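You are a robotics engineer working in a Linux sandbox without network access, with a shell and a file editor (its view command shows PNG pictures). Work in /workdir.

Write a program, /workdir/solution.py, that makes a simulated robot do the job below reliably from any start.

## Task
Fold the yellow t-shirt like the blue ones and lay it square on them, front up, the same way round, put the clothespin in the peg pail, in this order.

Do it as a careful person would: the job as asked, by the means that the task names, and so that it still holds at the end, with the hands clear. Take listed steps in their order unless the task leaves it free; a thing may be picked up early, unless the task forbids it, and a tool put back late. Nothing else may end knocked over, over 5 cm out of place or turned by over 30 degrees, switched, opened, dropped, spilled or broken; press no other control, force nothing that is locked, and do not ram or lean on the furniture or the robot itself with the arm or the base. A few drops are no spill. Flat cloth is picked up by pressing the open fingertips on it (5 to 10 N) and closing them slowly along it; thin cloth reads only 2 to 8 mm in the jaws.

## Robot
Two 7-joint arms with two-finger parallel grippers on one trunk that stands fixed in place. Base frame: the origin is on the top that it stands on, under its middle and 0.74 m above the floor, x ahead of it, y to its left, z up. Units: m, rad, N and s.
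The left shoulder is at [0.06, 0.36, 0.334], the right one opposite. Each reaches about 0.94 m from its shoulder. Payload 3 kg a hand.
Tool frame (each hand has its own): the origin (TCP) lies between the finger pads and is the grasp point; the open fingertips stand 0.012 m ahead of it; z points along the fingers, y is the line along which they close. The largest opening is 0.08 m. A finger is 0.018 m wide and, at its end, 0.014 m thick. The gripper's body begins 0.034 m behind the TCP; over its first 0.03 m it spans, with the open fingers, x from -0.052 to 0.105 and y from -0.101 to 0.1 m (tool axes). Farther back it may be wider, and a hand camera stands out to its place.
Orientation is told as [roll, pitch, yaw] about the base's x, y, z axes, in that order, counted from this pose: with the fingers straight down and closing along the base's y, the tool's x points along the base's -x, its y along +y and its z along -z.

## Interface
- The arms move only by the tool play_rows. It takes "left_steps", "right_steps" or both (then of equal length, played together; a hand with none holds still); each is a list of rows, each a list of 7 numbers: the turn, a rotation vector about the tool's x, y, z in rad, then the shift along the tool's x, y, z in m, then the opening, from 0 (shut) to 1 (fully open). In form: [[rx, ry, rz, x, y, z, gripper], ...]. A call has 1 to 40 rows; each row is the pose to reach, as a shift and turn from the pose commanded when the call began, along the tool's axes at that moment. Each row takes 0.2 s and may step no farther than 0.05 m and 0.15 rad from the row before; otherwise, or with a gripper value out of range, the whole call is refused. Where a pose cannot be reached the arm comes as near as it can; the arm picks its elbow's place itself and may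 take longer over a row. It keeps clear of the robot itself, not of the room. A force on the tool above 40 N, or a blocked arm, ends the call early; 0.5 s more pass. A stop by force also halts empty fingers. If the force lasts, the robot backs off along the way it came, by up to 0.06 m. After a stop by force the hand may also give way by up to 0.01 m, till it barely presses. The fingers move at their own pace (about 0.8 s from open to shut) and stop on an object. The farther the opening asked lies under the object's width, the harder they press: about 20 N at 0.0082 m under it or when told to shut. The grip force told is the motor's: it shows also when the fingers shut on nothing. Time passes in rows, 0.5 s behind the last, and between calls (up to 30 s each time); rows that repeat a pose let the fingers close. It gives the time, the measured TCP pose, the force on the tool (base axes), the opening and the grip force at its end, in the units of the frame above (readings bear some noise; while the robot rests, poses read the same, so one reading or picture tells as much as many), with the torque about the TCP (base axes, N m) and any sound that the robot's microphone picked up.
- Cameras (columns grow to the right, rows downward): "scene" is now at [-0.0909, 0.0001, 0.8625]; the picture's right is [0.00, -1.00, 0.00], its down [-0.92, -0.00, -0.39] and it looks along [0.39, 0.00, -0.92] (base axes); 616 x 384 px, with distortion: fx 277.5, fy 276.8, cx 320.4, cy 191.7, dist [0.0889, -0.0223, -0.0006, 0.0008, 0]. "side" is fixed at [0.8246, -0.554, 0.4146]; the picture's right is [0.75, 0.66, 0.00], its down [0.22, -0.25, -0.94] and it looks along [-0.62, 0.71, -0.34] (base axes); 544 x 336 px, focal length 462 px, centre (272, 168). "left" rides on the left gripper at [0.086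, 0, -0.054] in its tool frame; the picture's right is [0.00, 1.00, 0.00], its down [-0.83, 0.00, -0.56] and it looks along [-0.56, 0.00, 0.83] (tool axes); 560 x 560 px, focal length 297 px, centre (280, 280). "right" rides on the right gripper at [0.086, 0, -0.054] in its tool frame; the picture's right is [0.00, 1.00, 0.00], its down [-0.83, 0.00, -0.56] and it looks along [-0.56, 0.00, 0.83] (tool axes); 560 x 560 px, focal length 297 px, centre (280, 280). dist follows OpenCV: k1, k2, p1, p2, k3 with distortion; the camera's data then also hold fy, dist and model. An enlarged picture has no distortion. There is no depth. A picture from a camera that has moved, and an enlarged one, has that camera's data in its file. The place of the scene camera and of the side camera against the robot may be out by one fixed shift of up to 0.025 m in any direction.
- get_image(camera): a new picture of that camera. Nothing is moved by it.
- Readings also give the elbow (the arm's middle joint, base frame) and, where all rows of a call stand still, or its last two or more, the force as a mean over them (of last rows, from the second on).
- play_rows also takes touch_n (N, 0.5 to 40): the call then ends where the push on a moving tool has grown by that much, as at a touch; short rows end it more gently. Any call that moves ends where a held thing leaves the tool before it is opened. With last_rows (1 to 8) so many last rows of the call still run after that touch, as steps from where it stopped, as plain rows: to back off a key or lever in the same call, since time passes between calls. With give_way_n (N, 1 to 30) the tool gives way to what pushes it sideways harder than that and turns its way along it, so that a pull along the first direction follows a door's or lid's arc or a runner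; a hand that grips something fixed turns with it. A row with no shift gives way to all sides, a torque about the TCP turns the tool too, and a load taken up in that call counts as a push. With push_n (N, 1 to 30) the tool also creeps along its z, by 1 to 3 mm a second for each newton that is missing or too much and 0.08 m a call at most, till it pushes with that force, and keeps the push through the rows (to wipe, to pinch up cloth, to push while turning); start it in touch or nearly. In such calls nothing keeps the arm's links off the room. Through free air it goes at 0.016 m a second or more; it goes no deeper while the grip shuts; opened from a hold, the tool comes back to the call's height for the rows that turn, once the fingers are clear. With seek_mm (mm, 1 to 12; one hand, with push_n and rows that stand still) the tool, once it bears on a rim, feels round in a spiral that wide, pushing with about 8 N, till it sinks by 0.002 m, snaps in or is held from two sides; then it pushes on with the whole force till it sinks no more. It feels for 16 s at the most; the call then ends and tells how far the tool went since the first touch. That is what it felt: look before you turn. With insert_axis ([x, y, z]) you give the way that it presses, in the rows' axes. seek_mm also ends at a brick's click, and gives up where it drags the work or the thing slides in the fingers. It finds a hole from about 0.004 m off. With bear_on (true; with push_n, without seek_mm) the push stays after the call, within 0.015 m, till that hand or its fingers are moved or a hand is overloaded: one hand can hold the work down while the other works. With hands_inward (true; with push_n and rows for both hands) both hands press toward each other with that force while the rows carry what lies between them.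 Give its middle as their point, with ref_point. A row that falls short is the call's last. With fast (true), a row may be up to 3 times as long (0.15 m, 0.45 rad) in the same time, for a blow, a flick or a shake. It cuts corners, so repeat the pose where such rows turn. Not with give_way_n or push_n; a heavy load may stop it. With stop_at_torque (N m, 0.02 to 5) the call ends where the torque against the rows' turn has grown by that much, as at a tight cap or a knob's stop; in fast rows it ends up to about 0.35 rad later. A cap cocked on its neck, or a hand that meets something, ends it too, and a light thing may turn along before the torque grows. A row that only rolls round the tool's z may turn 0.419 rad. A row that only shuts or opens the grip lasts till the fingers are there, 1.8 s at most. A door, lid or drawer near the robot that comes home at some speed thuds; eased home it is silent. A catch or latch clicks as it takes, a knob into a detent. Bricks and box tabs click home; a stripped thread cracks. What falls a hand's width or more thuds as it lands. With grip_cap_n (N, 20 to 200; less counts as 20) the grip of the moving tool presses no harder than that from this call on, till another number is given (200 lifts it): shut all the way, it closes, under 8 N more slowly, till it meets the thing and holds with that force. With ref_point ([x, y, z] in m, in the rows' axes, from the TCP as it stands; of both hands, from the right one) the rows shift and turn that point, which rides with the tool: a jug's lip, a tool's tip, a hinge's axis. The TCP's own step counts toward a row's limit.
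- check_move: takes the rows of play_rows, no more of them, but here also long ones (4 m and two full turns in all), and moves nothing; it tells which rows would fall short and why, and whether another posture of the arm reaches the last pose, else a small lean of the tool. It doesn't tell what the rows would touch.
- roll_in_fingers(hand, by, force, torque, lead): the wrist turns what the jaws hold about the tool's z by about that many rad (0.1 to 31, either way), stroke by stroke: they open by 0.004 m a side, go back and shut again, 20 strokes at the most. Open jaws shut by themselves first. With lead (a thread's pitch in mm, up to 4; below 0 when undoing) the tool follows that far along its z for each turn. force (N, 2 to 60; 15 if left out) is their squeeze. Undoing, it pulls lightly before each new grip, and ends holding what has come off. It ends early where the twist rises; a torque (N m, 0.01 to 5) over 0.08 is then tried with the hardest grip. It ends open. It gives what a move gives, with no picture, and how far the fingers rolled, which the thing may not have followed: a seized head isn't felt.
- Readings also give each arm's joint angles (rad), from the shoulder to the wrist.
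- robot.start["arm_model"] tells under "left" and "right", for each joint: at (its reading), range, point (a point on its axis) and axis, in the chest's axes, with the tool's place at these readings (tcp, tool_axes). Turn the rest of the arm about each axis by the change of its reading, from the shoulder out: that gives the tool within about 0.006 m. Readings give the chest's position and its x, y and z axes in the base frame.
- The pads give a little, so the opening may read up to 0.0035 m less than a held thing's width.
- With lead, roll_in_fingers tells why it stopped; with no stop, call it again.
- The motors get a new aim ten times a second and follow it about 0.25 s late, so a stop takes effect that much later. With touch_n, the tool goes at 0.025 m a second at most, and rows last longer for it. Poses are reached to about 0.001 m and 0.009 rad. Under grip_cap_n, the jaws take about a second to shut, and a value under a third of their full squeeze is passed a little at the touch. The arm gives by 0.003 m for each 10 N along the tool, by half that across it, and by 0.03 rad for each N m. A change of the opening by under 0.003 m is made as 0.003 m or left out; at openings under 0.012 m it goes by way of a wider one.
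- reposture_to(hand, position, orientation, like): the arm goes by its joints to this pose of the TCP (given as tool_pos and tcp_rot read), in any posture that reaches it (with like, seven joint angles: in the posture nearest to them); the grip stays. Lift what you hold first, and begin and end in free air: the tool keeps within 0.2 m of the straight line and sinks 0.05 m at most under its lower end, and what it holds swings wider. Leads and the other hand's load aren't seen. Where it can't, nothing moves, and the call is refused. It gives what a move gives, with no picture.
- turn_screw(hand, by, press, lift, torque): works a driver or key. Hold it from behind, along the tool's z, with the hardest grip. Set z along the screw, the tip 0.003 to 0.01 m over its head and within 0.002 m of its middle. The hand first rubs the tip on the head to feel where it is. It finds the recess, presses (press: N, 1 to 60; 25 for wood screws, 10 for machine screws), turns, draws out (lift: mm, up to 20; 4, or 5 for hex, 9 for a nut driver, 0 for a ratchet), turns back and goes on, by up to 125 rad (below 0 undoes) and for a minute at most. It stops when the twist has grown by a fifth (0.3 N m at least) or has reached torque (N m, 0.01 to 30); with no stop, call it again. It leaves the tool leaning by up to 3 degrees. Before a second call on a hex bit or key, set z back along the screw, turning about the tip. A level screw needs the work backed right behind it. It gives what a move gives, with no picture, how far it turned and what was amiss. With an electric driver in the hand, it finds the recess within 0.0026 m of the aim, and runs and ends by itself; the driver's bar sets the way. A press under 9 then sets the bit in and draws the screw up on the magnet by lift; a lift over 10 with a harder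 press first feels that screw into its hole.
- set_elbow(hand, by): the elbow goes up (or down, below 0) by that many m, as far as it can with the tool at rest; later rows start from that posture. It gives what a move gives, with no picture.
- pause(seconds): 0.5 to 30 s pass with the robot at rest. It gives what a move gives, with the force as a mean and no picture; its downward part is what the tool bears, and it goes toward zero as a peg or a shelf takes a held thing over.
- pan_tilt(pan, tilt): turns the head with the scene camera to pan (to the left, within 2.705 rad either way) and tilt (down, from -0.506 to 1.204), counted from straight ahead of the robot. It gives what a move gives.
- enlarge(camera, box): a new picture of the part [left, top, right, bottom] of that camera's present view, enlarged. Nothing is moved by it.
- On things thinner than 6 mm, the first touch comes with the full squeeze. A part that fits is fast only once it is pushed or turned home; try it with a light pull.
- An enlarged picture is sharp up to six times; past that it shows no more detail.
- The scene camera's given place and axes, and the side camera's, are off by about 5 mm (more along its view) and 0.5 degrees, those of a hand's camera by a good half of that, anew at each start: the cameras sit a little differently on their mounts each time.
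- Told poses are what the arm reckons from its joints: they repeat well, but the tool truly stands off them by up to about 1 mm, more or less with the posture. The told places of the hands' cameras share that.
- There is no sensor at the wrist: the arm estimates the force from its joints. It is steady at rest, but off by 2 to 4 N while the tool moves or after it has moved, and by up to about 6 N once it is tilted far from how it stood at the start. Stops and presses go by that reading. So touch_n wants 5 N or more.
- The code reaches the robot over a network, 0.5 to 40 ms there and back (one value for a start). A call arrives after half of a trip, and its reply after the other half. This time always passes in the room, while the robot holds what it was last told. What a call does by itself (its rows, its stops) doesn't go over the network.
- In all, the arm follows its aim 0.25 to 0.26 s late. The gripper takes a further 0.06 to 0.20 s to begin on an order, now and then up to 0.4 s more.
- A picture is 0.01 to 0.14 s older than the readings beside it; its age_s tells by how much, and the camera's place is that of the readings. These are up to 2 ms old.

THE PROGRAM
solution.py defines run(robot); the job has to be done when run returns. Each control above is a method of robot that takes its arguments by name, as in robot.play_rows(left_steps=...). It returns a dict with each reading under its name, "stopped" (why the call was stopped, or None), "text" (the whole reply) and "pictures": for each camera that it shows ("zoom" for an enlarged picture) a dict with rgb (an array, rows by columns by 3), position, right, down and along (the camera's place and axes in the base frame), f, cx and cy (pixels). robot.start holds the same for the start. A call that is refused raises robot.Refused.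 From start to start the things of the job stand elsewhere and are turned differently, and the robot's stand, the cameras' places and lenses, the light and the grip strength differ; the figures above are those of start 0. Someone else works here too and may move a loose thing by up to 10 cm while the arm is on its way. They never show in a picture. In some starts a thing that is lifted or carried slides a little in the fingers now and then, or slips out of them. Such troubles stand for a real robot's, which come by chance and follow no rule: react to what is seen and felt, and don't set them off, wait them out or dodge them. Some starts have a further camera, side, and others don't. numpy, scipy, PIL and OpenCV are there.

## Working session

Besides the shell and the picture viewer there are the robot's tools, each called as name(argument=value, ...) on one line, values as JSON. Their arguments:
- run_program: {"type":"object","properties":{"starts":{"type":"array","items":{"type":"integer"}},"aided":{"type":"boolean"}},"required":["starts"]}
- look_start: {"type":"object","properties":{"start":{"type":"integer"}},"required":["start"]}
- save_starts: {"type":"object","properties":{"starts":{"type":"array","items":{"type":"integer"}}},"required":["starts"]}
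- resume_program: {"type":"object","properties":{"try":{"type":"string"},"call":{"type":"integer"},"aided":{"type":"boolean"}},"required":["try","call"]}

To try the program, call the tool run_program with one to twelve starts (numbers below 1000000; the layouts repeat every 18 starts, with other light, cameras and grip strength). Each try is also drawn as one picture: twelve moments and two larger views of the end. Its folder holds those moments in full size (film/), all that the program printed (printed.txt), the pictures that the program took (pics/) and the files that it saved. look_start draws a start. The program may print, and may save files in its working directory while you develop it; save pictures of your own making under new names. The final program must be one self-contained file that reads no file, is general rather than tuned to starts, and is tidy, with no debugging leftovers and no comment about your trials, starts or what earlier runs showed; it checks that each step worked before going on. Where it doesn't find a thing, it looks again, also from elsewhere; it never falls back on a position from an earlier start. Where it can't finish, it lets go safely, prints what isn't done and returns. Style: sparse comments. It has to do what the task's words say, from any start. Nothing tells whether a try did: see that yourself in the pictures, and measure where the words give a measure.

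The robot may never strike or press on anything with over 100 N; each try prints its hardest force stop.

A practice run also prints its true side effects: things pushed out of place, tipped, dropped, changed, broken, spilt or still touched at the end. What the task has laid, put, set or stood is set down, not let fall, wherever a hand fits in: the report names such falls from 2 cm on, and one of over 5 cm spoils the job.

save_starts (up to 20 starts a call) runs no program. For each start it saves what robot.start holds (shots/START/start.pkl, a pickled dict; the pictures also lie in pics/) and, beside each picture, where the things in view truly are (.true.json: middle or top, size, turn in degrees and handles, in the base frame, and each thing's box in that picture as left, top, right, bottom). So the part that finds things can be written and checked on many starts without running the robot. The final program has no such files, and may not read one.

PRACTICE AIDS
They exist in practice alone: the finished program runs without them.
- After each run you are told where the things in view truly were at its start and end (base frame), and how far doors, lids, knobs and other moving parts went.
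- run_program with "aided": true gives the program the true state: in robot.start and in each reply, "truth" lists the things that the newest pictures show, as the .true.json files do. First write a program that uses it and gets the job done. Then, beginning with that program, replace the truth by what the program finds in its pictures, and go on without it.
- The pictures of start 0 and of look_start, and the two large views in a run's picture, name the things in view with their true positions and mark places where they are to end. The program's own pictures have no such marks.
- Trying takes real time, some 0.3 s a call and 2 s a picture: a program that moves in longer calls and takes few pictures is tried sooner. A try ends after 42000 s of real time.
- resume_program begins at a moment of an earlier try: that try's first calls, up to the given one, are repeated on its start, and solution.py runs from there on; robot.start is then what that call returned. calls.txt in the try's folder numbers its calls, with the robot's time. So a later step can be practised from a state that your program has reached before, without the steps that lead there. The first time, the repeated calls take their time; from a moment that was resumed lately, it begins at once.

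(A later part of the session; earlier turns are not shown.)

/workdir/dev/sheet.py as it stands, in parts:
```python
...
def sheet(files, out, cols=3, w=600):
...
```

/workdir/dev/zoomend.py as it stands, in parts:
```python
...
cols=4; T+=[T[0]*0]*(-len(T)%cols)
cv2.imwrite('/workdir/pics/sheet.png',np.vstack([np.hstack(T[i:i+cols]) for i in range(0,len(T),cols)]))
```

run_program(starts=[37,38,40,48,36,39,44,53,43,45,49,52], aided=true)

```text
start 37: the program ran to its end; ended at 169 s after 152 calls; force stops 0; side effects: none; picture: runs/026_start37/film.png
truly, at the start (base frame, m): small yellow t-shirt middle [0.376, -0.198, 0.002], its own corners (two of the hem, then the upper outer ends) [[0.607, -0.365, 0.002], [0.608, -0.032, 0.002], [0.262, 0.055, 0.003], [0.261, -0.45, 0.003]], the middle of its top edge [0.173, -0.197, 0.002], 100% lying open; clothespin middle [0.085, 0.127, 0.005], turned -64.0 degrees; peg pail middle [0.218, 0.263, 0.043], turned -6.0 degrees; small folded blue t-shirt middle [0.485, 0.231, 0.031], turned 102.0 degrees; small folded blue t-shirt middle [0.475, 0.219, 0.01], turned 99.0 degrees
truly, at the end (base frame, m): small yellow t-shirt middle [0.494, 0.23, 0.055], its own corners (two of the hem, then the upper outer ends) [[0.402, 0.204, 0.051], [0.398, 0.229, 0.049], [0.481, 0.16, 0.059], [0.508, 0.22, 0.051]], the middle of its top edge [0.395, 0.214, 0.048], 24% lying open; clothespin middle [0.223, 0.26, 0.009], turned -59.0 degrees; peg pail middle [0.218, 0.263, 0.043], turned -6.0 degrees; small folded blue t-shirt middle [0.486, 0.231, 0.031], turned 102.0 degrees; small folded blue t-shirt middle [0.475, 0.219, 0.01], turned 99.0 degrees

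start 38: the program ran to its end; ended at 338 s after 310 calls; force stops 1, the hardest at 49 N; side effects: none; picture: runs/026_start38/film.png
truly, at the start (base frame, m): small yellow t-shirt middle [0.318, 0.097, 0.002], its own corners (two of the hem, then the upper outer ends) [[0.352, -0.187, 0.002], [0.597, 0.038, 0.002], [0.427, 0.351, 0.003], [0.055, 0.011, 0.003]], the middle of its top edge [0.181, 0.246, 0.002], 100% lying open; clothespin middle [0.26, 0.461, 0.005], turned 21.0 degrees; peg pail middle [0.48, 0.533, 0.043], turned 44.0 degrees; small folded blue t-shirt middle [0.659, 0.339, 0.031], turned 59.0 degrees; small folded blue t-shirt middle [0.643, 0.337, 0.01], turned 56.0 degrees
truly, at the end (base frame, m): small yellow t-shirt middle [0.664, 0.333, 0.055], its own corners (two of the hem, then the upper outer ends) [[0.568, 0.357, 0.046], [0.597, 0.397, 0.059], [0.686, 0.29, 0.053], [0.673, 0.393, 0.055]], the middle of its top edge [0.576, 0.394, 0.044], 25% lying open; clothespin middle [0.479, 0.526, 0.009], turned 30.0 degrees; peg pail middle [0.484, 0.526, 0.043], turned 43.0 degrees; small folded blue t-shirt middle [0.659, 0.339, 0.031], turned 59.0 degrees; small folded blue t-shirt middle [0.643, 0.337, 0.01], turned 56.0 degrees

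start 40: the program ran to its end; ended at 186 s after 153 calls; force stops 0; side effects: none; picture: runs/026_start40/film.png
truly, at the start (base frame, m): small yellow t-shirt middle [0.395, -0.056, 0.002], its own corners (two of the hem, then the upper outer ends) [[0.628, -0.221, 0.002], [0.625, 0.112, 0.002], [0.279, 0.195, 0.003], [0.282, -0.309, 0.003]], the middle of its top edge [0.192, -0.057, 0.002], 100% lying open; clothespin middle [0.031, 0.178, 0.005], turned -93.0 degrees; peg pail middle [0.252, 0.304, 0.043], turned 170.0 degrees; small folded blue t-shirt middle [0.493, 0.416, 0.031], turned 99.0 degrees; small folded blue t-shirt middle [0.482, 0.405, 0.01], turned 96.0 degrees
truly, at the end (base frame, m): small yellow t-shirt middle [0.507, 0.409, 0.054], its own corners (two of the hem, then the upper outer ends) [[0.402, 0.387, 0.049], [0.405, 0.405, 0.05], [0.488, 0.345, 0.058], [0.495, 0.442, 0.05]], the middle of its top edge [0.401, 0.386, 0.052], 24% lying open; clothespin middle [0.26, 0.31, 0.01], turned -26.0 degrees; peg pail middle [0.252, 0.304, 0.043], turned 170.0 degrees; small folded blue t-shirt middle [0.493, 0.416, 0.031], turned 99.0 degrees; small folded blue t-shirt middle [0.482, 0.405, 0.01], turned 96.0 degrees

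start 48: the program ran to its end; ended at 190 s after 172 calls; force stops 0; side effects: none; picture: runs/026_start48/film.png
truly, at the start (base frame, m): small yellow t-shirt middle [0.36, -0.099, 0.002], its own corners (two of the hem, then the upper outer ends) [[0.632, -0.183, 0.002], [0.527, 0.133, 0.002], [0.178, 0.105, 0.002], [0.33, -0.374, 0.003]], the middle of its top edge [0.168, -0.162, 0.002], 100% lying open; clothespin middle [0.074, 0.193, 0.005], turned -140.0 degrees; peg pail middle [0.232, 0.315, 0.043], turned 10.0 degrees; small folded blue t-shirt middle [0.49, 0.344, 0.031], turned 79.0 degrees; small folded blue t-shirt middle [0.48, 0.346, 0.01], turned 76.0 degrees
truly, at the end (base frame, m): small yellow t-shirt middle [0.496, 0.339, 0.053], its own corners (two of the hem, then the upper outer ends) [[0.397, 0.335, 0.053], [0.401, 0.375, 0.052], [0.462, 0.271, 0.057], [0.474, 0.398, 0.051]], the middle of its top edge [0.388, 0.353, 0.052], 26% lying open; clothespin middle [0.23, 0.314, 0.009], turned -30.0 degrees; peg pail middle [0.232, 0.315, 0.043], turned 10.0 degrees; small folded blue t-shirt middle [0.49, 0.344, 0.031], turned 79.0 degrees; small folded blue t-shirt middle [0.48, 0.346, 0.01], turned 76.0 degrees

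start 36: the program ran to its end; ended at 322 s after 413 calls; force stops 0; side effects: none; picture: runs/026_start36/film.png
truly, at the start (base frame, m): small yellow t-shirt middle [0.354, -0.155, 0.002], its own corners (two of the hem, then the upper outer ends) [[0.605, -0.291, 0.002], [0.563, 0.039, 0.002], [0.208, 0.081, 0.003], [0.272, -0.419, 0.003]], the middle of its top edge [0.153, -0.18, 0.002], 100% lying open; clothespin middle [0.006, 0.215, 0.005], turned -131.0 degrees; peg pail middle [0.199, 0.224, 0.043], turned 154.0 degrees; small folded blue t-shirt middle [0.488, 0.245, 0.031], turned 86.0 degrees; small folded blue t-shirt middle [0.478, 0.246, 0.01], turned 83.0 degrees
truly, at the end (base frame, m): small yellow t-shirt middle [0.497, 0.24, 0.055], its own corners (two of the hem, then the upper outer ends) [[0.399, 0.23, 0.061], [0.405, 0.269, 0.059], [0.469, 0.186, 0.058], [0.499, 0.281, 0.051]], the middle of its top edge [0.395, 0.247, 0.057], 25% lying open; clothespin middle [0.006, 0.215, 0.005], turned -131.0 degrees; peg pail middle [0.199, 0.224, 0.043], turned 154.0 degrees; small folded blue t-shirt middle [0.488, 0.245, 0.031], turned 86.0 degrees; small folded blue t-shirt middle [0.478, 0.246, 0.01], turned 83.0 degrees

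start 39: the program ran to its end; ended at 213 s after 223 calls; force stops 0; side effects: none; picture: runs/026_start39/film.png
truly, at the start (base frame, m): small yellow t-shirt middle [0.374, -0.154, 0.002], its own corners (two of the hem, then the upper outer ends) [[0.576, -0.356, 0.002], [0.629, -0.027, 0.002], [0.301, 0.113, 0.003], [0.22, -0.385, 0.003]], the middle of its top edge [0.174, -0.122, 0.002], 100% lying open; clothespin middle [0.002, 0.194, 0.005], turned 46.0 degrees; peg pail middle [0.248, 0.343, 0.043], turned 65.0 degrees; small folded blue t-shirt middle [0.515, 0.28, 0.031], turned 81.0 degrees; small folded blue t-shirt middle [0.505, 0.284, 0.01], turned 79.0 degrees
truly, at the end (base frame, m): small yellow t-shirt middle [0.518, 0.276, 0.053], its own corners (two of the hem, then the upper outer ends) [[0.41, 0.257, 0.047], [0.425, 0.309, 0.049], [0.49, 0.209, 0.058], [0.51, 0.325, 0.05]], the middle of its top edge [0.419, 0.291, 0.046], 25% lying open; clothespin middle [0.252, 0.342, 0.01], turned 151.0 degrees; peg pail middle [0.248, 0.343, 0.043], turned 65.0 degrees; small folded blue t-shirt middle [0.515, 0.28, 0.031], turned 81.0 degrees; small folded blue t-shirt middle [0.505, 0.284, 0.01], turned 79.0 degrees

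start 44: the program ran to its end; ended at 189 s after 164 calls; force stops 1, the hardest at 40 N; side effects: none; picture: runs/026_start44/film.png
truly, at the start (base frame, m): small yellow t-shirt middle [0.385, -0.174, 0.002], its own corners (two of the hem, then the upper outer ends) [[0.623, -0.331, 0.002], [0.609, 0.002, 0.002], [0.26, 0.073, 0.003], [0.281, -0.431, 0.003]], the middle of its top edge [0.182, -0.183, 0.002], 100% lying open; clothespin middle [0.126, 0.07, 0.005], turned -74.0 degrees; peg pail middle [0.231, 0.306, 0.043], turned -82.0 degrees; small folded blue t-shirt middle [0.48, 0.317, 0.031], turned 62.0 degrees; small folded blue t-shirt middle [0.471, 0.313, 0.01], turned 59.0 degrees
truly, at the end (base frame, m): small yellow t-shirt middle [0.485, 0.31, 0.054], its own corners (two of the hem, then the upper outer ends) [[0.39, 0.339, 0.051], [0.407, 0.368, 0.05], [0.438, 0.255, 0.055], [0.486, 0.371, 0.05]], the middle of its top edge [0.39, 0.358, 0.05], 25% lying open; clothespin middle [0.236, 0.301, 0.009], turned -30.0 degrees; peg pail middle [0.231, 0.306, 0.043], turned -82.0 degrees; small folded blue t-shirt middle [0.48, 0.317, 0.031], turned 62.0 degrees; small folded blue t-shirt middle [0.471, 0.313, 0.01], turned 59.0 degrees

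start 53: the program ran to its end; ended at 222 s after 240 calls; force stops 0; side effects: none; picture: runs/026_start53/film.png
truly, at the start (base frame, m): small yellow t-shirt middle [0.356, -0.142, 0.002], its own corners (two of the hem, then the upper outer ends) [[0.591, -0.303, 0.002], [0.583, 0.03, 0.002], [0.235, 0.107, 0.003], [0.247, -0.397, 0.002]], the middle of its top edge [0.153, -0.147, 0.002], 100% lying open; clothespin middle [0.01, 0.203, 0.005], turned -32.0 degrees; peg pail middle [0.247, 0.377, 0.043], turned 103.0 degrees; small folded blue t-shirt middle [0.491, 0.221, 0.031], turned 100.0 degrees; small folded blue t-shirt middle [0.48, 0.209, 0.01], turned 97.0 degrees
truly, at the end (base frame, m): small yellow t-shirt middle [0.493, 0.224, 0.054], its own corners (two of the hem, then the upper outer ends) [[0.397, 0.174, 0.055], [0.391, 0.215, 0.049], [0.486, 0.152, 0.056], [0.483, 0.251, 0.054]], the middle of its top edge [0.393, 0.209, 0.06], 25% lying open; clothespin middle [0.239, 0.374, 0.009], turned 2.0 degrees; peg pail middle [0.247, 0.377, 0.043], turned 103.0 degrees; small folded blue t-shirt middle [0.491, 0.221, 0.031], turned 100.0 degrees; small folded blue t-shirt middle [0.48, 0.209, 0.01], turned 97.0 degrees

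start 43: the program ran to its end; ended at 177 s after 154 calls; force stops 1, the hardest at 40 N; side effects: none; picture: runs/026_start43/film.png
truly, at the start (base frame, m): small yellow t-shirt middle [0.339, 0.109, 0.002], its own corners (two of the hem, then the upper outer ends) [[0.408, -0.168, 0.002], [0.623, 0.086, 0.002], [0.414, 0.375, 0.003], [0.089, -0.01, 0.003]], the middle of its top edge [0.184, 0.24, 0.002], 100% lying open; clothespin middle [0.219, 0.595, 0.005], turned 127.0 degrees; peg pail middle [0.41, 0.525, 0.043], turned -109.0 degrees; small folded blue t-shirt middle [0.703, 0.369, 0.031], turned 57.0 degrees; small folded blue t-shirt middle [0.687, 0.368, 0.01], turned 54.0 degrees
truly, at the end (base frame, m): small yellow t-shirt middle [0.712, 0.356, 0.054], its own corners (two of the hem, then the upper outer ends) [[0.62, 0.397, 0.052], [0.644, 0.417, 0.053], [0.681, 0.319, 0.05], [0.721, 0.42, 0.056]], the middle of its top edge [0.625, 0.429, 0.043], 25% lying open; clothespin middle [0.403, 0.533, 0.01], turned -147.0 degrees; peg pail middle [0.41, 0.525, 0.043], turned -109.0 degrees; small folded blue t-shirt middle [0.703, 0.369, 0.031], turned 57.0 degrees; small folded blue t-shirt middle [0.687, 0.368, 0.01], turned 54.0 degrees

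start 45: the program ran to its end; ended at 226 s after 176 calls; force stops 0; side effects: none; picture: runs/026_start45/film.png
truly, at the start (base frame, m): small yellow t-shirt middle [0.354, -0.138, 0.002], its own corners (two of the hem, then the upper outer ends) [[0.59, -0.299, 0.002], [0.581, 0.034, 0.002], [0.233, 0.111, 0.003], [0.246, -0.393, 0.003]], the middle of its top edge [0.151, -0.144, 0.002], 100% lying open; clothespin middle [0.152, 0.052, 0.005], turned 74.0 degrees; peg pail middle [0.195, 0.238, 0.043], turned -44.0 degrees; small folded blue t-shirt middle [0.502, 0.29, 0.031], turned 100.0 degrees; small folded blue t-shirt middle [0.491, 0.278, 0.01], turned 98.0 degrees
truly, at the end (base frame, m): small yellow t-shirt middle [0.514, 0.297, 0.054], its own corners (two of the hem, then the upper outer ends) [[0.421, 0.257, 0.052], [0.423, 0.294, 0.049], [0.494, 0.225, 0.059], [0.503, 0.349, 0.05]], the middle of its top edge [0.414, 0.253, 0.044], 26% lying open; clothespin middle [0.206, 0.242, 0.01], turned 120.0 degrees; peg pail middle [0.195, 0.238, 0.043], turned -44.0 degrees; small folded blue t-shirt middle [0.502, 0.29, 0.031], turned 100.0 degrees; small folded blue t-shirt middle [0.491, 0.278, 0.01], turned 98.0 degrees

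start 49: the program ran to its end; ended at 180 s after 164 calls; force stops 0; side effects: none; picture: runs/026_start49/film.png
truly, at the start (base frame, m): small yellow t-shirt middle [0.312, 0.089, 0.002], its own corners (two of the hem, then the upper outer ends) [[0.358, -0.192, 0.002], [0.594, 0.043, 0.002], [0.41, 0.349, 0.003], [0.053, -0.008, 0.003]], the middle of its top edge [0.169, 0.233, 0.002], 100% lying open; clothespin middle [0.273, 0.488, 0.005], turned 107.0 degrees; peg pail middle [0.449, 0.504, 0.043], turned 93.0 degrees; small folded blue t-shirt middle [0.674, 0.318, 0.031], turned 29.0 degrees; small folded blue t-shirt middle [0.667, 0.324, 0.01], turned 26.0 degrees
truly, at the end (base frame, m): small yellow t-shirt middle [0.677, 0.313, 0.055], its own corners (two of the hem, then the upper outer ends) [[0.606, 0.394, 0.044], [0.653, 0.406, 0.056], [0.674, 0.308, 0.054], [0.724, 0.367, 0.057]], the middle of its top edge [0.631, 0.406, 0.053], 24% lying open; clothespin middle [0.455, 0.509, 0.009], turned -150.0 degrees; peg pail middle [0.449, 0.504, 0.043], turned 93.0 degrees; small folded blue t-shirt middle [0.679, 0.319, 0.031], turned 30.0 degrees; small folded blue t-shirt middle [0.67, 0.325, 0.01], turned 27.0 degrees

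start 52: the program ran to its end; ended at 200 s after 192 calls; force stops 0; side effects: none; picture: runs/026_start52/film.png
truly, at the start (base frame, m): small yellow t-shirt middle [0.318, 0.074, 0.002], its own corners (two of the hem, then the upper outer ends) [[0.374, -0.206, 0.002], [0.601, 0.037, 0.002], [0.406, 0.336, 0.003], [0.062, -0.033, 0.003]], the middle of its top edge [0.17, 0.212, 0.002], 100% lying open; clothespin middle [0.202, 0.533, 0.005], turned -102.0 degrees; peg pail middle [0.479, 0.499, 0.043], turned 33.0 degrees; small folded blue t-shirt middle [0.707, 0.327, 0.031], turned 53.0 degrees; small folded blue t-shirt middle [0.692, 0.328, 0.01], turned 51.0 degrees
truly, at the end (base frame, m): small yellow t-shirt middle [0.701, 0.324, 0.055], its own corners (two of the hem, then the upper outer ends) [[0.616, 0.373, 0.044], [0.638, 0.396, 0.049], [0.672, 0.296, 0.051], [0.734, 0.386, 0.056]], the middle of its top edge [0.627, 0.39, 0.046], 25% lying open; clothespin middle [0.484, 0.491, 0.01], turned -157.0 degrees; peg pail middle [0.479, 0.499, 0.043], turned 33.0 degrees; small folded blue t-shirt middle [0.707, 0.327, 0.031], turned 53.0 degrees; small folded blue t-shirt middle [0.692, 0.328, 0.01], turned 51.0 degrees
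```

```bash
cd /workdir/runs; for s in 37 38 40 48 36 39 44 53 43 45 49 52; do echo "== $s"; grep -v "^##\|^t=\|^    \|^--" 026_start$s/log.txt | cut -c1-160; grep "## truth.*yellow" 026_start$s/log.txt | sed "s/.*truth \([a-z]*\).*'top_z': \([0-9.]*\).*'lies_open': \([0-9.]*\).*'neck': \(.*\)}/   \1 top=\2 open=\3 neck=\4/"; grep "## laid" 026_start$s/log.txt; done
```

```text
== 37
the shirt is on the pile and the clothespin is in the pail
   before top=0.078 open=0.24 neck=[0.396, 0.214, 0.051]
   after top=0.078 open=0.24 neck=[0.395, 0.214, 0.048]
## laid length=0.207 width=0.180 off=[0.001, 0.001] turn=1.172 pile=[0.21, 0.185] corner=0.006 square=True
== 38
fold half: a hand didn't get hold of the shirt
fold half: a hand didn't get hold of the shirt
put away: the fingers missed the clothespin
put away: a hand didn't get where it should
the shirt is on the pile and the clothespin is in the pail
   before top=0.082 open=0.24 neck=[0.58, 0.393, 0.043]
   after top=0.082 open=0.25 neck=[0.576, 0.394, 0.044]
## laid length=0.208 width=0.186 off=[-0.005, -0.001] turn=0.352 pile=[0.209, 0.184] corner=0.007 square=True
== 40
the shirt is on the pile and the clothespin is in the pail
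   before top=0.076 open=0.24 neck=[0.403, 0.385, 0.054]
   after top=0.076 open=0.24 neck=[0.401, 0.386, 0.052]
## laid length=0.212 width=0.178 off=[0.005, -0.005] turn=-2.130 pile=[0.211, 0.186] corner=0.012 square=True
== 48
the shirt is on the pile and the clothespin is in the pail
   before top=0.075 open=0.26 neck=[0.388, 0.353, 0.052]
   after top=0.075 open=0.26 neck=[0.388, 0.353, 0.052]
## laid length=0.216 width=0.185 off=[-0.001, 0.001] turn=2.753 pile=[0.212, 0.187] corner=0.007 square=True
== 36
put away: the clothespin is no longer where it was
put away: neither hand reaches the clothespin
put away: neither hand reaches the clothespin
put away: neither hand reaches the clothespin
put away: the clothespin is no longer where it was
not done: putting the clothespin in the pail
   before top=0.08 open=0.24 neck=[0.397, 0.247, 0.056]
   after top=0.079 open=0.25 neck=[0.395, 0.247, 0.057]
## laid length=0.210 width=0.184 off=[0.002, -0.0] turn=-0.341 pile=[0.21, 0.186] corner=0.002 square=True
== 39
put away: a move was stopped: stopped in row 6 (right hand): the held thing left the tool; the commanded pose is now the measured one
the shirt is on the pile and the clothespin is in the pail
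   before top=0.076 open=0.25 neck=[0.421, 0.29, 0.047]
   after top=0.077 open=0.25 neck=[0.419, 0.291, 0.046]
## laid length=0.209 width=0.187 off=[-0.005, 0.002] turn=2.526 pile=[0.211, 0.186] corner=0.010 square=True
== 44
the shirt is on the pile and the clothespin is in the pail
   before top=0.082 open=0.25 neck=[0.39, 0.357, 0.051]
   after top=0.081 open=0.25 neck=[0.39, 0.358, 0.05]
## laid length=0.222 width=0.182 off=[-0.004, -0.001] turn=1.816 pile=[0.213, 0.189] corner=0.011 square=True
== 53
put away: a move was stopped: stopped in row 4 (right hand): the arm was blocked; the commanded pose is now the measured one
the shirt is on the pile and the clothespin is in the pail
   before top=0.077 open=0.24 neck=[0.395, 0.212, 0.06]
   after top=0.076 open=0.25 neck=[0.393, 0.209, 0.06]
## laid length=0.207 width=0.182 off=[-0.005, 0.005] turn=4.890 pile=[0.21, 0.185] corner=0.016 square=True
== 43
the shirt is on the pile and the clothespin is in the pail
   before top=0.086 open=0.24 neck=[0.629, 0.42, 0.043]
   after top=0.086 open=0.25 neck=[0.625, 0.429, 0.043]
## laid length=0.212 width=0.186 off=[0.003, -0.0] turn=-1.849 pile=[0.21, 0.184] corner=0.006 square=True
== 45
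put away: the fingers missed the clothespin
the shirt is on the pile and the clothespin is in the pail
   before top=0.073 open=0.26 neck=[0.415, 0.251, 0.047]
   after top=0.074 open=0.26 neck=[0.414, 0.253, 0.044]
## laid length=0.220 width=0.183 off=[0.0, 0.007] turn=4.413 pile=[0.21, 0.186] corner=0.017 square=True
== 49
the shirt is on the pile and the clothespin is in the pail
   before top=0.081 open=0.24 neck=[0.633, 0.405, 0.054]
   after top=0.081 open=0.24 neck=[0.631, 0.406, 0.053]
## laid length=0.211 width=0.180 off=[-0.006, -0.001] turn=-1.033 pile=[0.212, 0.188] corner=0.008 square=True
== 52
the shirt is on the pile and the clothespin is in the pail
   before top=0.08 open=0.24 neck=[0.632, 0.38, 0.053]
   after top=0.076 open=0.25 neck=[0.627, 0.39, 0.046]
## laid length=0.203 width=0.186 off=[-0.009, -0.001] turn=-4.259 pile=[0.208, 0.183] corner=0.019 square=True
```

```bash
cd /workdir/dev; cat > ba.py <<'E'
import sys,glob,cv2,numpy as np
run=sys.argv[1]; T=[]
for s in sys.argv[2:]:
    row=[]; box=None
    for tag in ('before','after'):
        im=cv2.imread(glob.glob(f'/workdir/runs/{run}_start{s}/snap_*_{tag}.png')[0])
        side=im[:,:im.shape[1]-672]
        if side.shape[1]<10: side=np.zeros((336,544,3),np.uint8)
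        if box is None:
            hsv=cv2.cvtColor(side,cv2.COLOR_BGR2HSV)
            m=(((hsv[...,0]<32)|(hsv[...,0]>170))&(hsv[...,1]>130)&(hsv[...,2]>70)).astype(np.uint8)
            m=cv2.morphologyEx(cv2.morphologyEx(m,cv2.MORPH_OPEN,np.ones((3,3))),cv2.MORPH_CLOSE,np.ones((7,7)))
            n,l,st,c=cv2.connectedComponentsWithStats(m)
            k=1+np.argmax(st[1:,4]) if n>1 else 0; box=c[k][0],c[k][1],max(st[k,2]*0.62,60)
        x,y,R=box; k=400/(2*R)
        t=cv2.warpAffine(side,np.array([[k,0,200-x*k],[0,k,120-y*k]]),(400,240),flags=cv2.INTER_CUBIC); cv2.putText(t,s+tag[0],(5,232),0,0.8,(0,255,255),2); row.append(t)
    T.append(np.hstack(row))
cols=2; T+=[T[0]*0]*(-len(T)%cols)
cv2.imwrite('/workdir/pics/sheet.png',np.vstack([np.hstack(T[i:i+cols]) for i in range(0,len(T),cols)]))
E
python3 ba.py 026 37 38 40 48 36 39 44 53 43 45 49 52
```

```text
(no output)
```

View /workdir/pics/sheet.png

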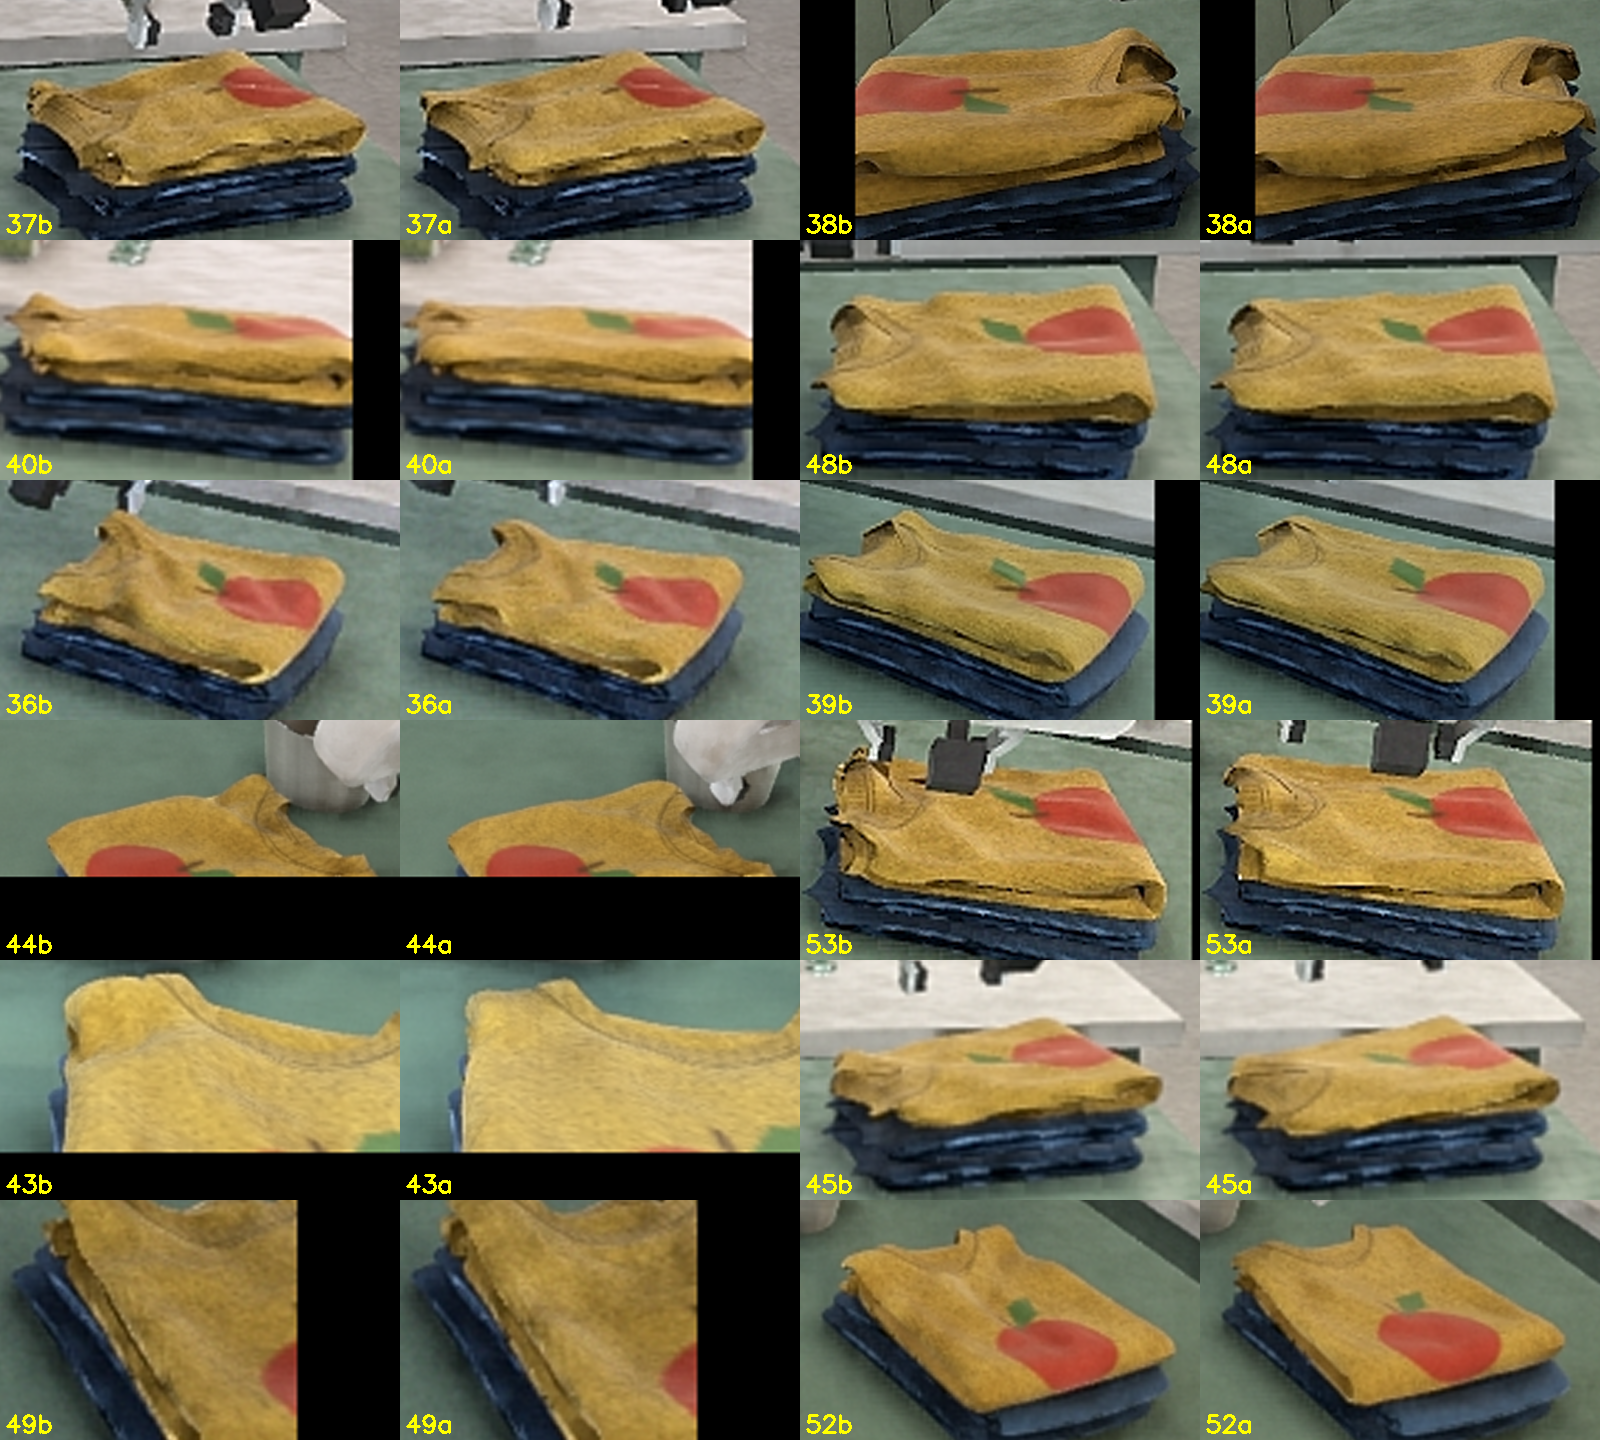

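```bash
cd /workdir/runs; python3 - <<'E'
import re,numpy as np
for s in (37,38,40,48,36,39,44,53,43,45,49,52):
    L=open(f'026_start{s}/log.txt').read()
    T={}
    for tag,d in re.findall(r'## truth (\w+) (\{.*\})',L): T.setdefault(tag,[]).append(eval(d))
    out=[]
    for tag in ('before','after'):
        y=[t for t in T[tag] if 'yellow' in t['name']][0]; b=max([t for t in T[tag] if 'blue' in t['name']] or [None],key=lambda t:t['centre'][2] if t else 0)
        if b is None: out.append('noblue'); continue
        a=np.radians(b['yaw']-90); R=np.array([[np.cos(a),np.sin(a)],[-np.sin(a),np.cos(a)]])
        f=lambda p:np.round(1000*(np.array(p)[...,:2]-b['centre'][:2])@R.T).astype(int).tolist()
        out.append(f"{f(y['centre'])} {f(y['corners'])} n{f(y['neck'])}")
    print(s,'\n   '.join(out))
E
grep -v "^    \|^t=" 026_start36/log.txt | sed -n '/## laid/,$p' | cut -c1-170 | awk '{k=$1 $2; if(k==p && $2=="check"){n++} else {if(n)print "   (+" n " checks)"; n=0; print}; p=k}'
```

```text
37 [9, -3] [[98, -91], [102, 81], [-87, 84], [-85, -85]] n[-92, 2]
   [8, -3] [[98, -91], [102, 80], [-93, 83], [-97, -81]] n[-93, 2]
38 [9, -3] [[94, -99], [103, 79], [-88, 81], [-82, -84]] n[-96, 6]
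   [7, -3] [[94, -99], [103, 79], [-88, 81], [-86, -84]] n[-99, 4]
40 [13, -9] [[107, -93], [115, 71], [-82, 79], [-89, -87]] n[-94, -17]
   [13, -9] [[106, -93], [115, 71], [-83, 80], [-95, -85]] n[-96, -15]
48 [7, -4] [[94, 92], [-92, 82], [-96, -94], [106, -84]] n[-102, -11]
   [7, -4] [[94, 92], [-96, 80], [-96, -94], [106, -84]] n[-102, -11]
36 [10, -4] [[102, 77], [-91, 79], [-84, -89], [100, -95]] n[-91, -4]
   [9, -4] [[101, 77], [-95, 78], [-97, -81], [99, -95]] n[-93, -4]
39 [5, -3] [[91, 89], [-96, 85], [-97, -89], [103, -86]] n[-94, -5]
   [4, -3] [[91, 89], [-99, 88], [-100, -89], [103, -86]] n[-97, -4]
44 [8, -4] [[99, 78], [-98, 75], [-86, -89], [109, -86]] n[-98, -7]
   [8, -4] [[100, 78], [-98, 74], [-99, -82], [109, -86]] n[-99, -6]
53 [4, 2] [[104, -75], [86, 100], [-106, 73], [-92, -84]] n[-96, 8]
   [2, 3] [[103, -75], [86, 100], [-102, 85], [-96, -87]] n[-99, 5]
43 [16, -6] [[105, -98], [110, 70], [-94, 67], [-81, -87]] n[-90, 2]
   [15, -6] [[104, -98], [109, 69], [-99, 69], [-90, -86]] n[-98, 8]
45 [14, 7] [[116, -71], [96, 100], [-97, 73], [-94, -85]] n[-92, -23]
   [13, 5] [[115, -73], [94, 98], [-98, 73], [-102, -84]] n[-93, -21]
49 [4, -5] [[97, 69], [-88, 80], [-98, -81], [95, -97]] n[-97, 3]
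   [4, -5] [[97, 69], [-96, 77], [-99, -81], [96, -97]] n[-99, 2]
52 [6, -4] [[93, -98], [100, 82], [-98, 77], [-84, -86]] n[-92, -3]
   [-3, -6] [[77, -104], [96, 75], [-97, 85], [-110, -74]] n[-102, 2]
## laid length=0.210 width=0.184 off=[0.002, -0.0] turn=-0.341 pile=[0.21, 0.186] corner=0.002 square=True
## pail at=[0.204, 0.23] score=0.604
## pin? at=[0.005, 0.196] sides=[0.064, 0.034] ring=0.712 allowed=1.000
## pin? at=[0.074, -0.776] sides=[0.068, 0.019] ring=0.616 allowed=1.000
## check text=right hand would fall short: row 20, 21, 22, 23, 24, 25, 26, 27, 28, 29, 30, 31, 32, 33, 34, 35, 36, 37, 38, 39, 40 (row 20: joint 2, 7 at its end (1 is at 
   (+8 checks)
## grasp hand=right grip=[0.0, 0.0, 0.0] count=8 of=585
put away: the clothespin is no longer where it was
-- snap 18 failed
## pail at=[0.204, 0.23] score=0.611
## pin? at=[0.008, 0.199] sides=[0.068, 0.035] ring=0.704 allowed=1.000
## pin? at=[0.071, -0.784] sides=[0.048, 0.018] ring=0.341 allowed=1.000
## pin? at=[0.684, 0.202] sides=[0.064, 0.02] ring=0.398 allowed=0.512
## pin? at=[0.003, 0.217] sides=[0.067, 0.019] ring=1.000 allowed=1.000
## pin? at=[0.185, 0.239] sides=[0.024, 0.059] ring=0.207 allowed=0.018
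## pin? at=[0.708, -0.509] sides=[0.037, 0.073] ring=0.490 allowed=0.087
## pin? at=[0.821, -0.515] sides=[0.028, 0.022] ring=0.181 allowed=0.000
## check text=right hand would fall short: row 22, 25, 26, 27, 28, 29, 30 (row 22: the arm would meet the other arm; short by 0.003 m and 0.017 rad; no clear posture reac
   (+63 checks)
put away: neither hand reaches the clothespin
-- snap 19 failed
## pail at=[0.204, 0.23] score=0.615
## pin? at=[0.006, 0.196] sides=[0.061, 0.035] ring=0.693 allowed=1.000
## pin? at=[0.683, 0.198] sides=[0.056, 0.022] ring=0.393 allowed=0.523
## pin? at=[0.003, 0.217] sides=[0.067, 0.019] ring=1.000 allowed=1.000
## pin? at=[0.183, 0.24] sides=[0.06, 0.026] ring=0.190 allowed=0.026
## pin? at=[0.697, -0.509] sides=[0.055, 0.032] ring=0.473 allowed=0.132
## pin? at=[0.82, -0.516] sides=[0.027, 0.021] ring=0.161 allowed=0.000
## check text=right hand would fall short: row 22, 23, 24, 25, 26, 27, 28, 29, 30 (row 22: the arm would meet the other arm; short by 0.005 m and 0.017 rad; no clear post
   (+63 checks)
put away: neither hand reaches the clothespin
-- snap 20 failed
## pail at=[0.204, 0.23] score=0.614
## pin? at=[0.007, 0.198] sides=[0.067, 0.034] ring=0.708 allowed=1.000
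## pin? at=[0.075, -0.778] sides=[0.066, 0.018] ring=0.595 allowed=1.000
## pin? at=[0.683, 0.199] sides=[0.054, 0.022] ring=0.382 allowed=0.502
## pin? at=[0.003, 0.217] sides=[0.067, 0.019] ring=1.000 allowed=1.000
## pin? at=[0.185, 0.239] sides=[0.024, 0.06] ring=0.203 allowed=0.022
## pin? at=[0.702, -0.515] sides=[0.059, 0.032] ring=0.449 allowed=0.122
## pin? at=[0.82, -0.513] sides=[0.022, 0.024] ring=0.141 allowed=0.000
## check text=right hand would fall short: row 22, 23, 24, 25, 26, 27, 28, 29, 30 (row 22: the arm would meet the other arm; short by 0.003 m and 0.017 rad; no clear post
   (+64 checks)
put away: neither hand reaches the clothespin
-- snap 21 failed
## pail at=[0.204, 0.23] score=0.607
## pin? at=[0.006, 0.195] sides=[0.061, 0.034] ring=0.679 allowed=1.000
## pin? at=[0.021, -0.77] sides=[0.054, 0.015] ring=0.370 allowed=1.000
## pin? at=[0.073, -0.777] sides=[0.067, 0.021] ring=0.610 allowed=1.000
## check text=right hand would fall short: row 20, 21, 22, 23, 24, 25, 26, 27, 28, 29, 30, 31, 32, 33, 34, 35, 36, 37, 38, 39, 40 (row 20: joint 2, 7 at its end (1 is at 
   (+8 checks)
## grasp hand=right grip=[0.0, 0.0, 0.0] count=8 of=584
put away: the clothespin is no longer where it was
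-- snap 22 failed
not done: putting the clothespin in the pail
```

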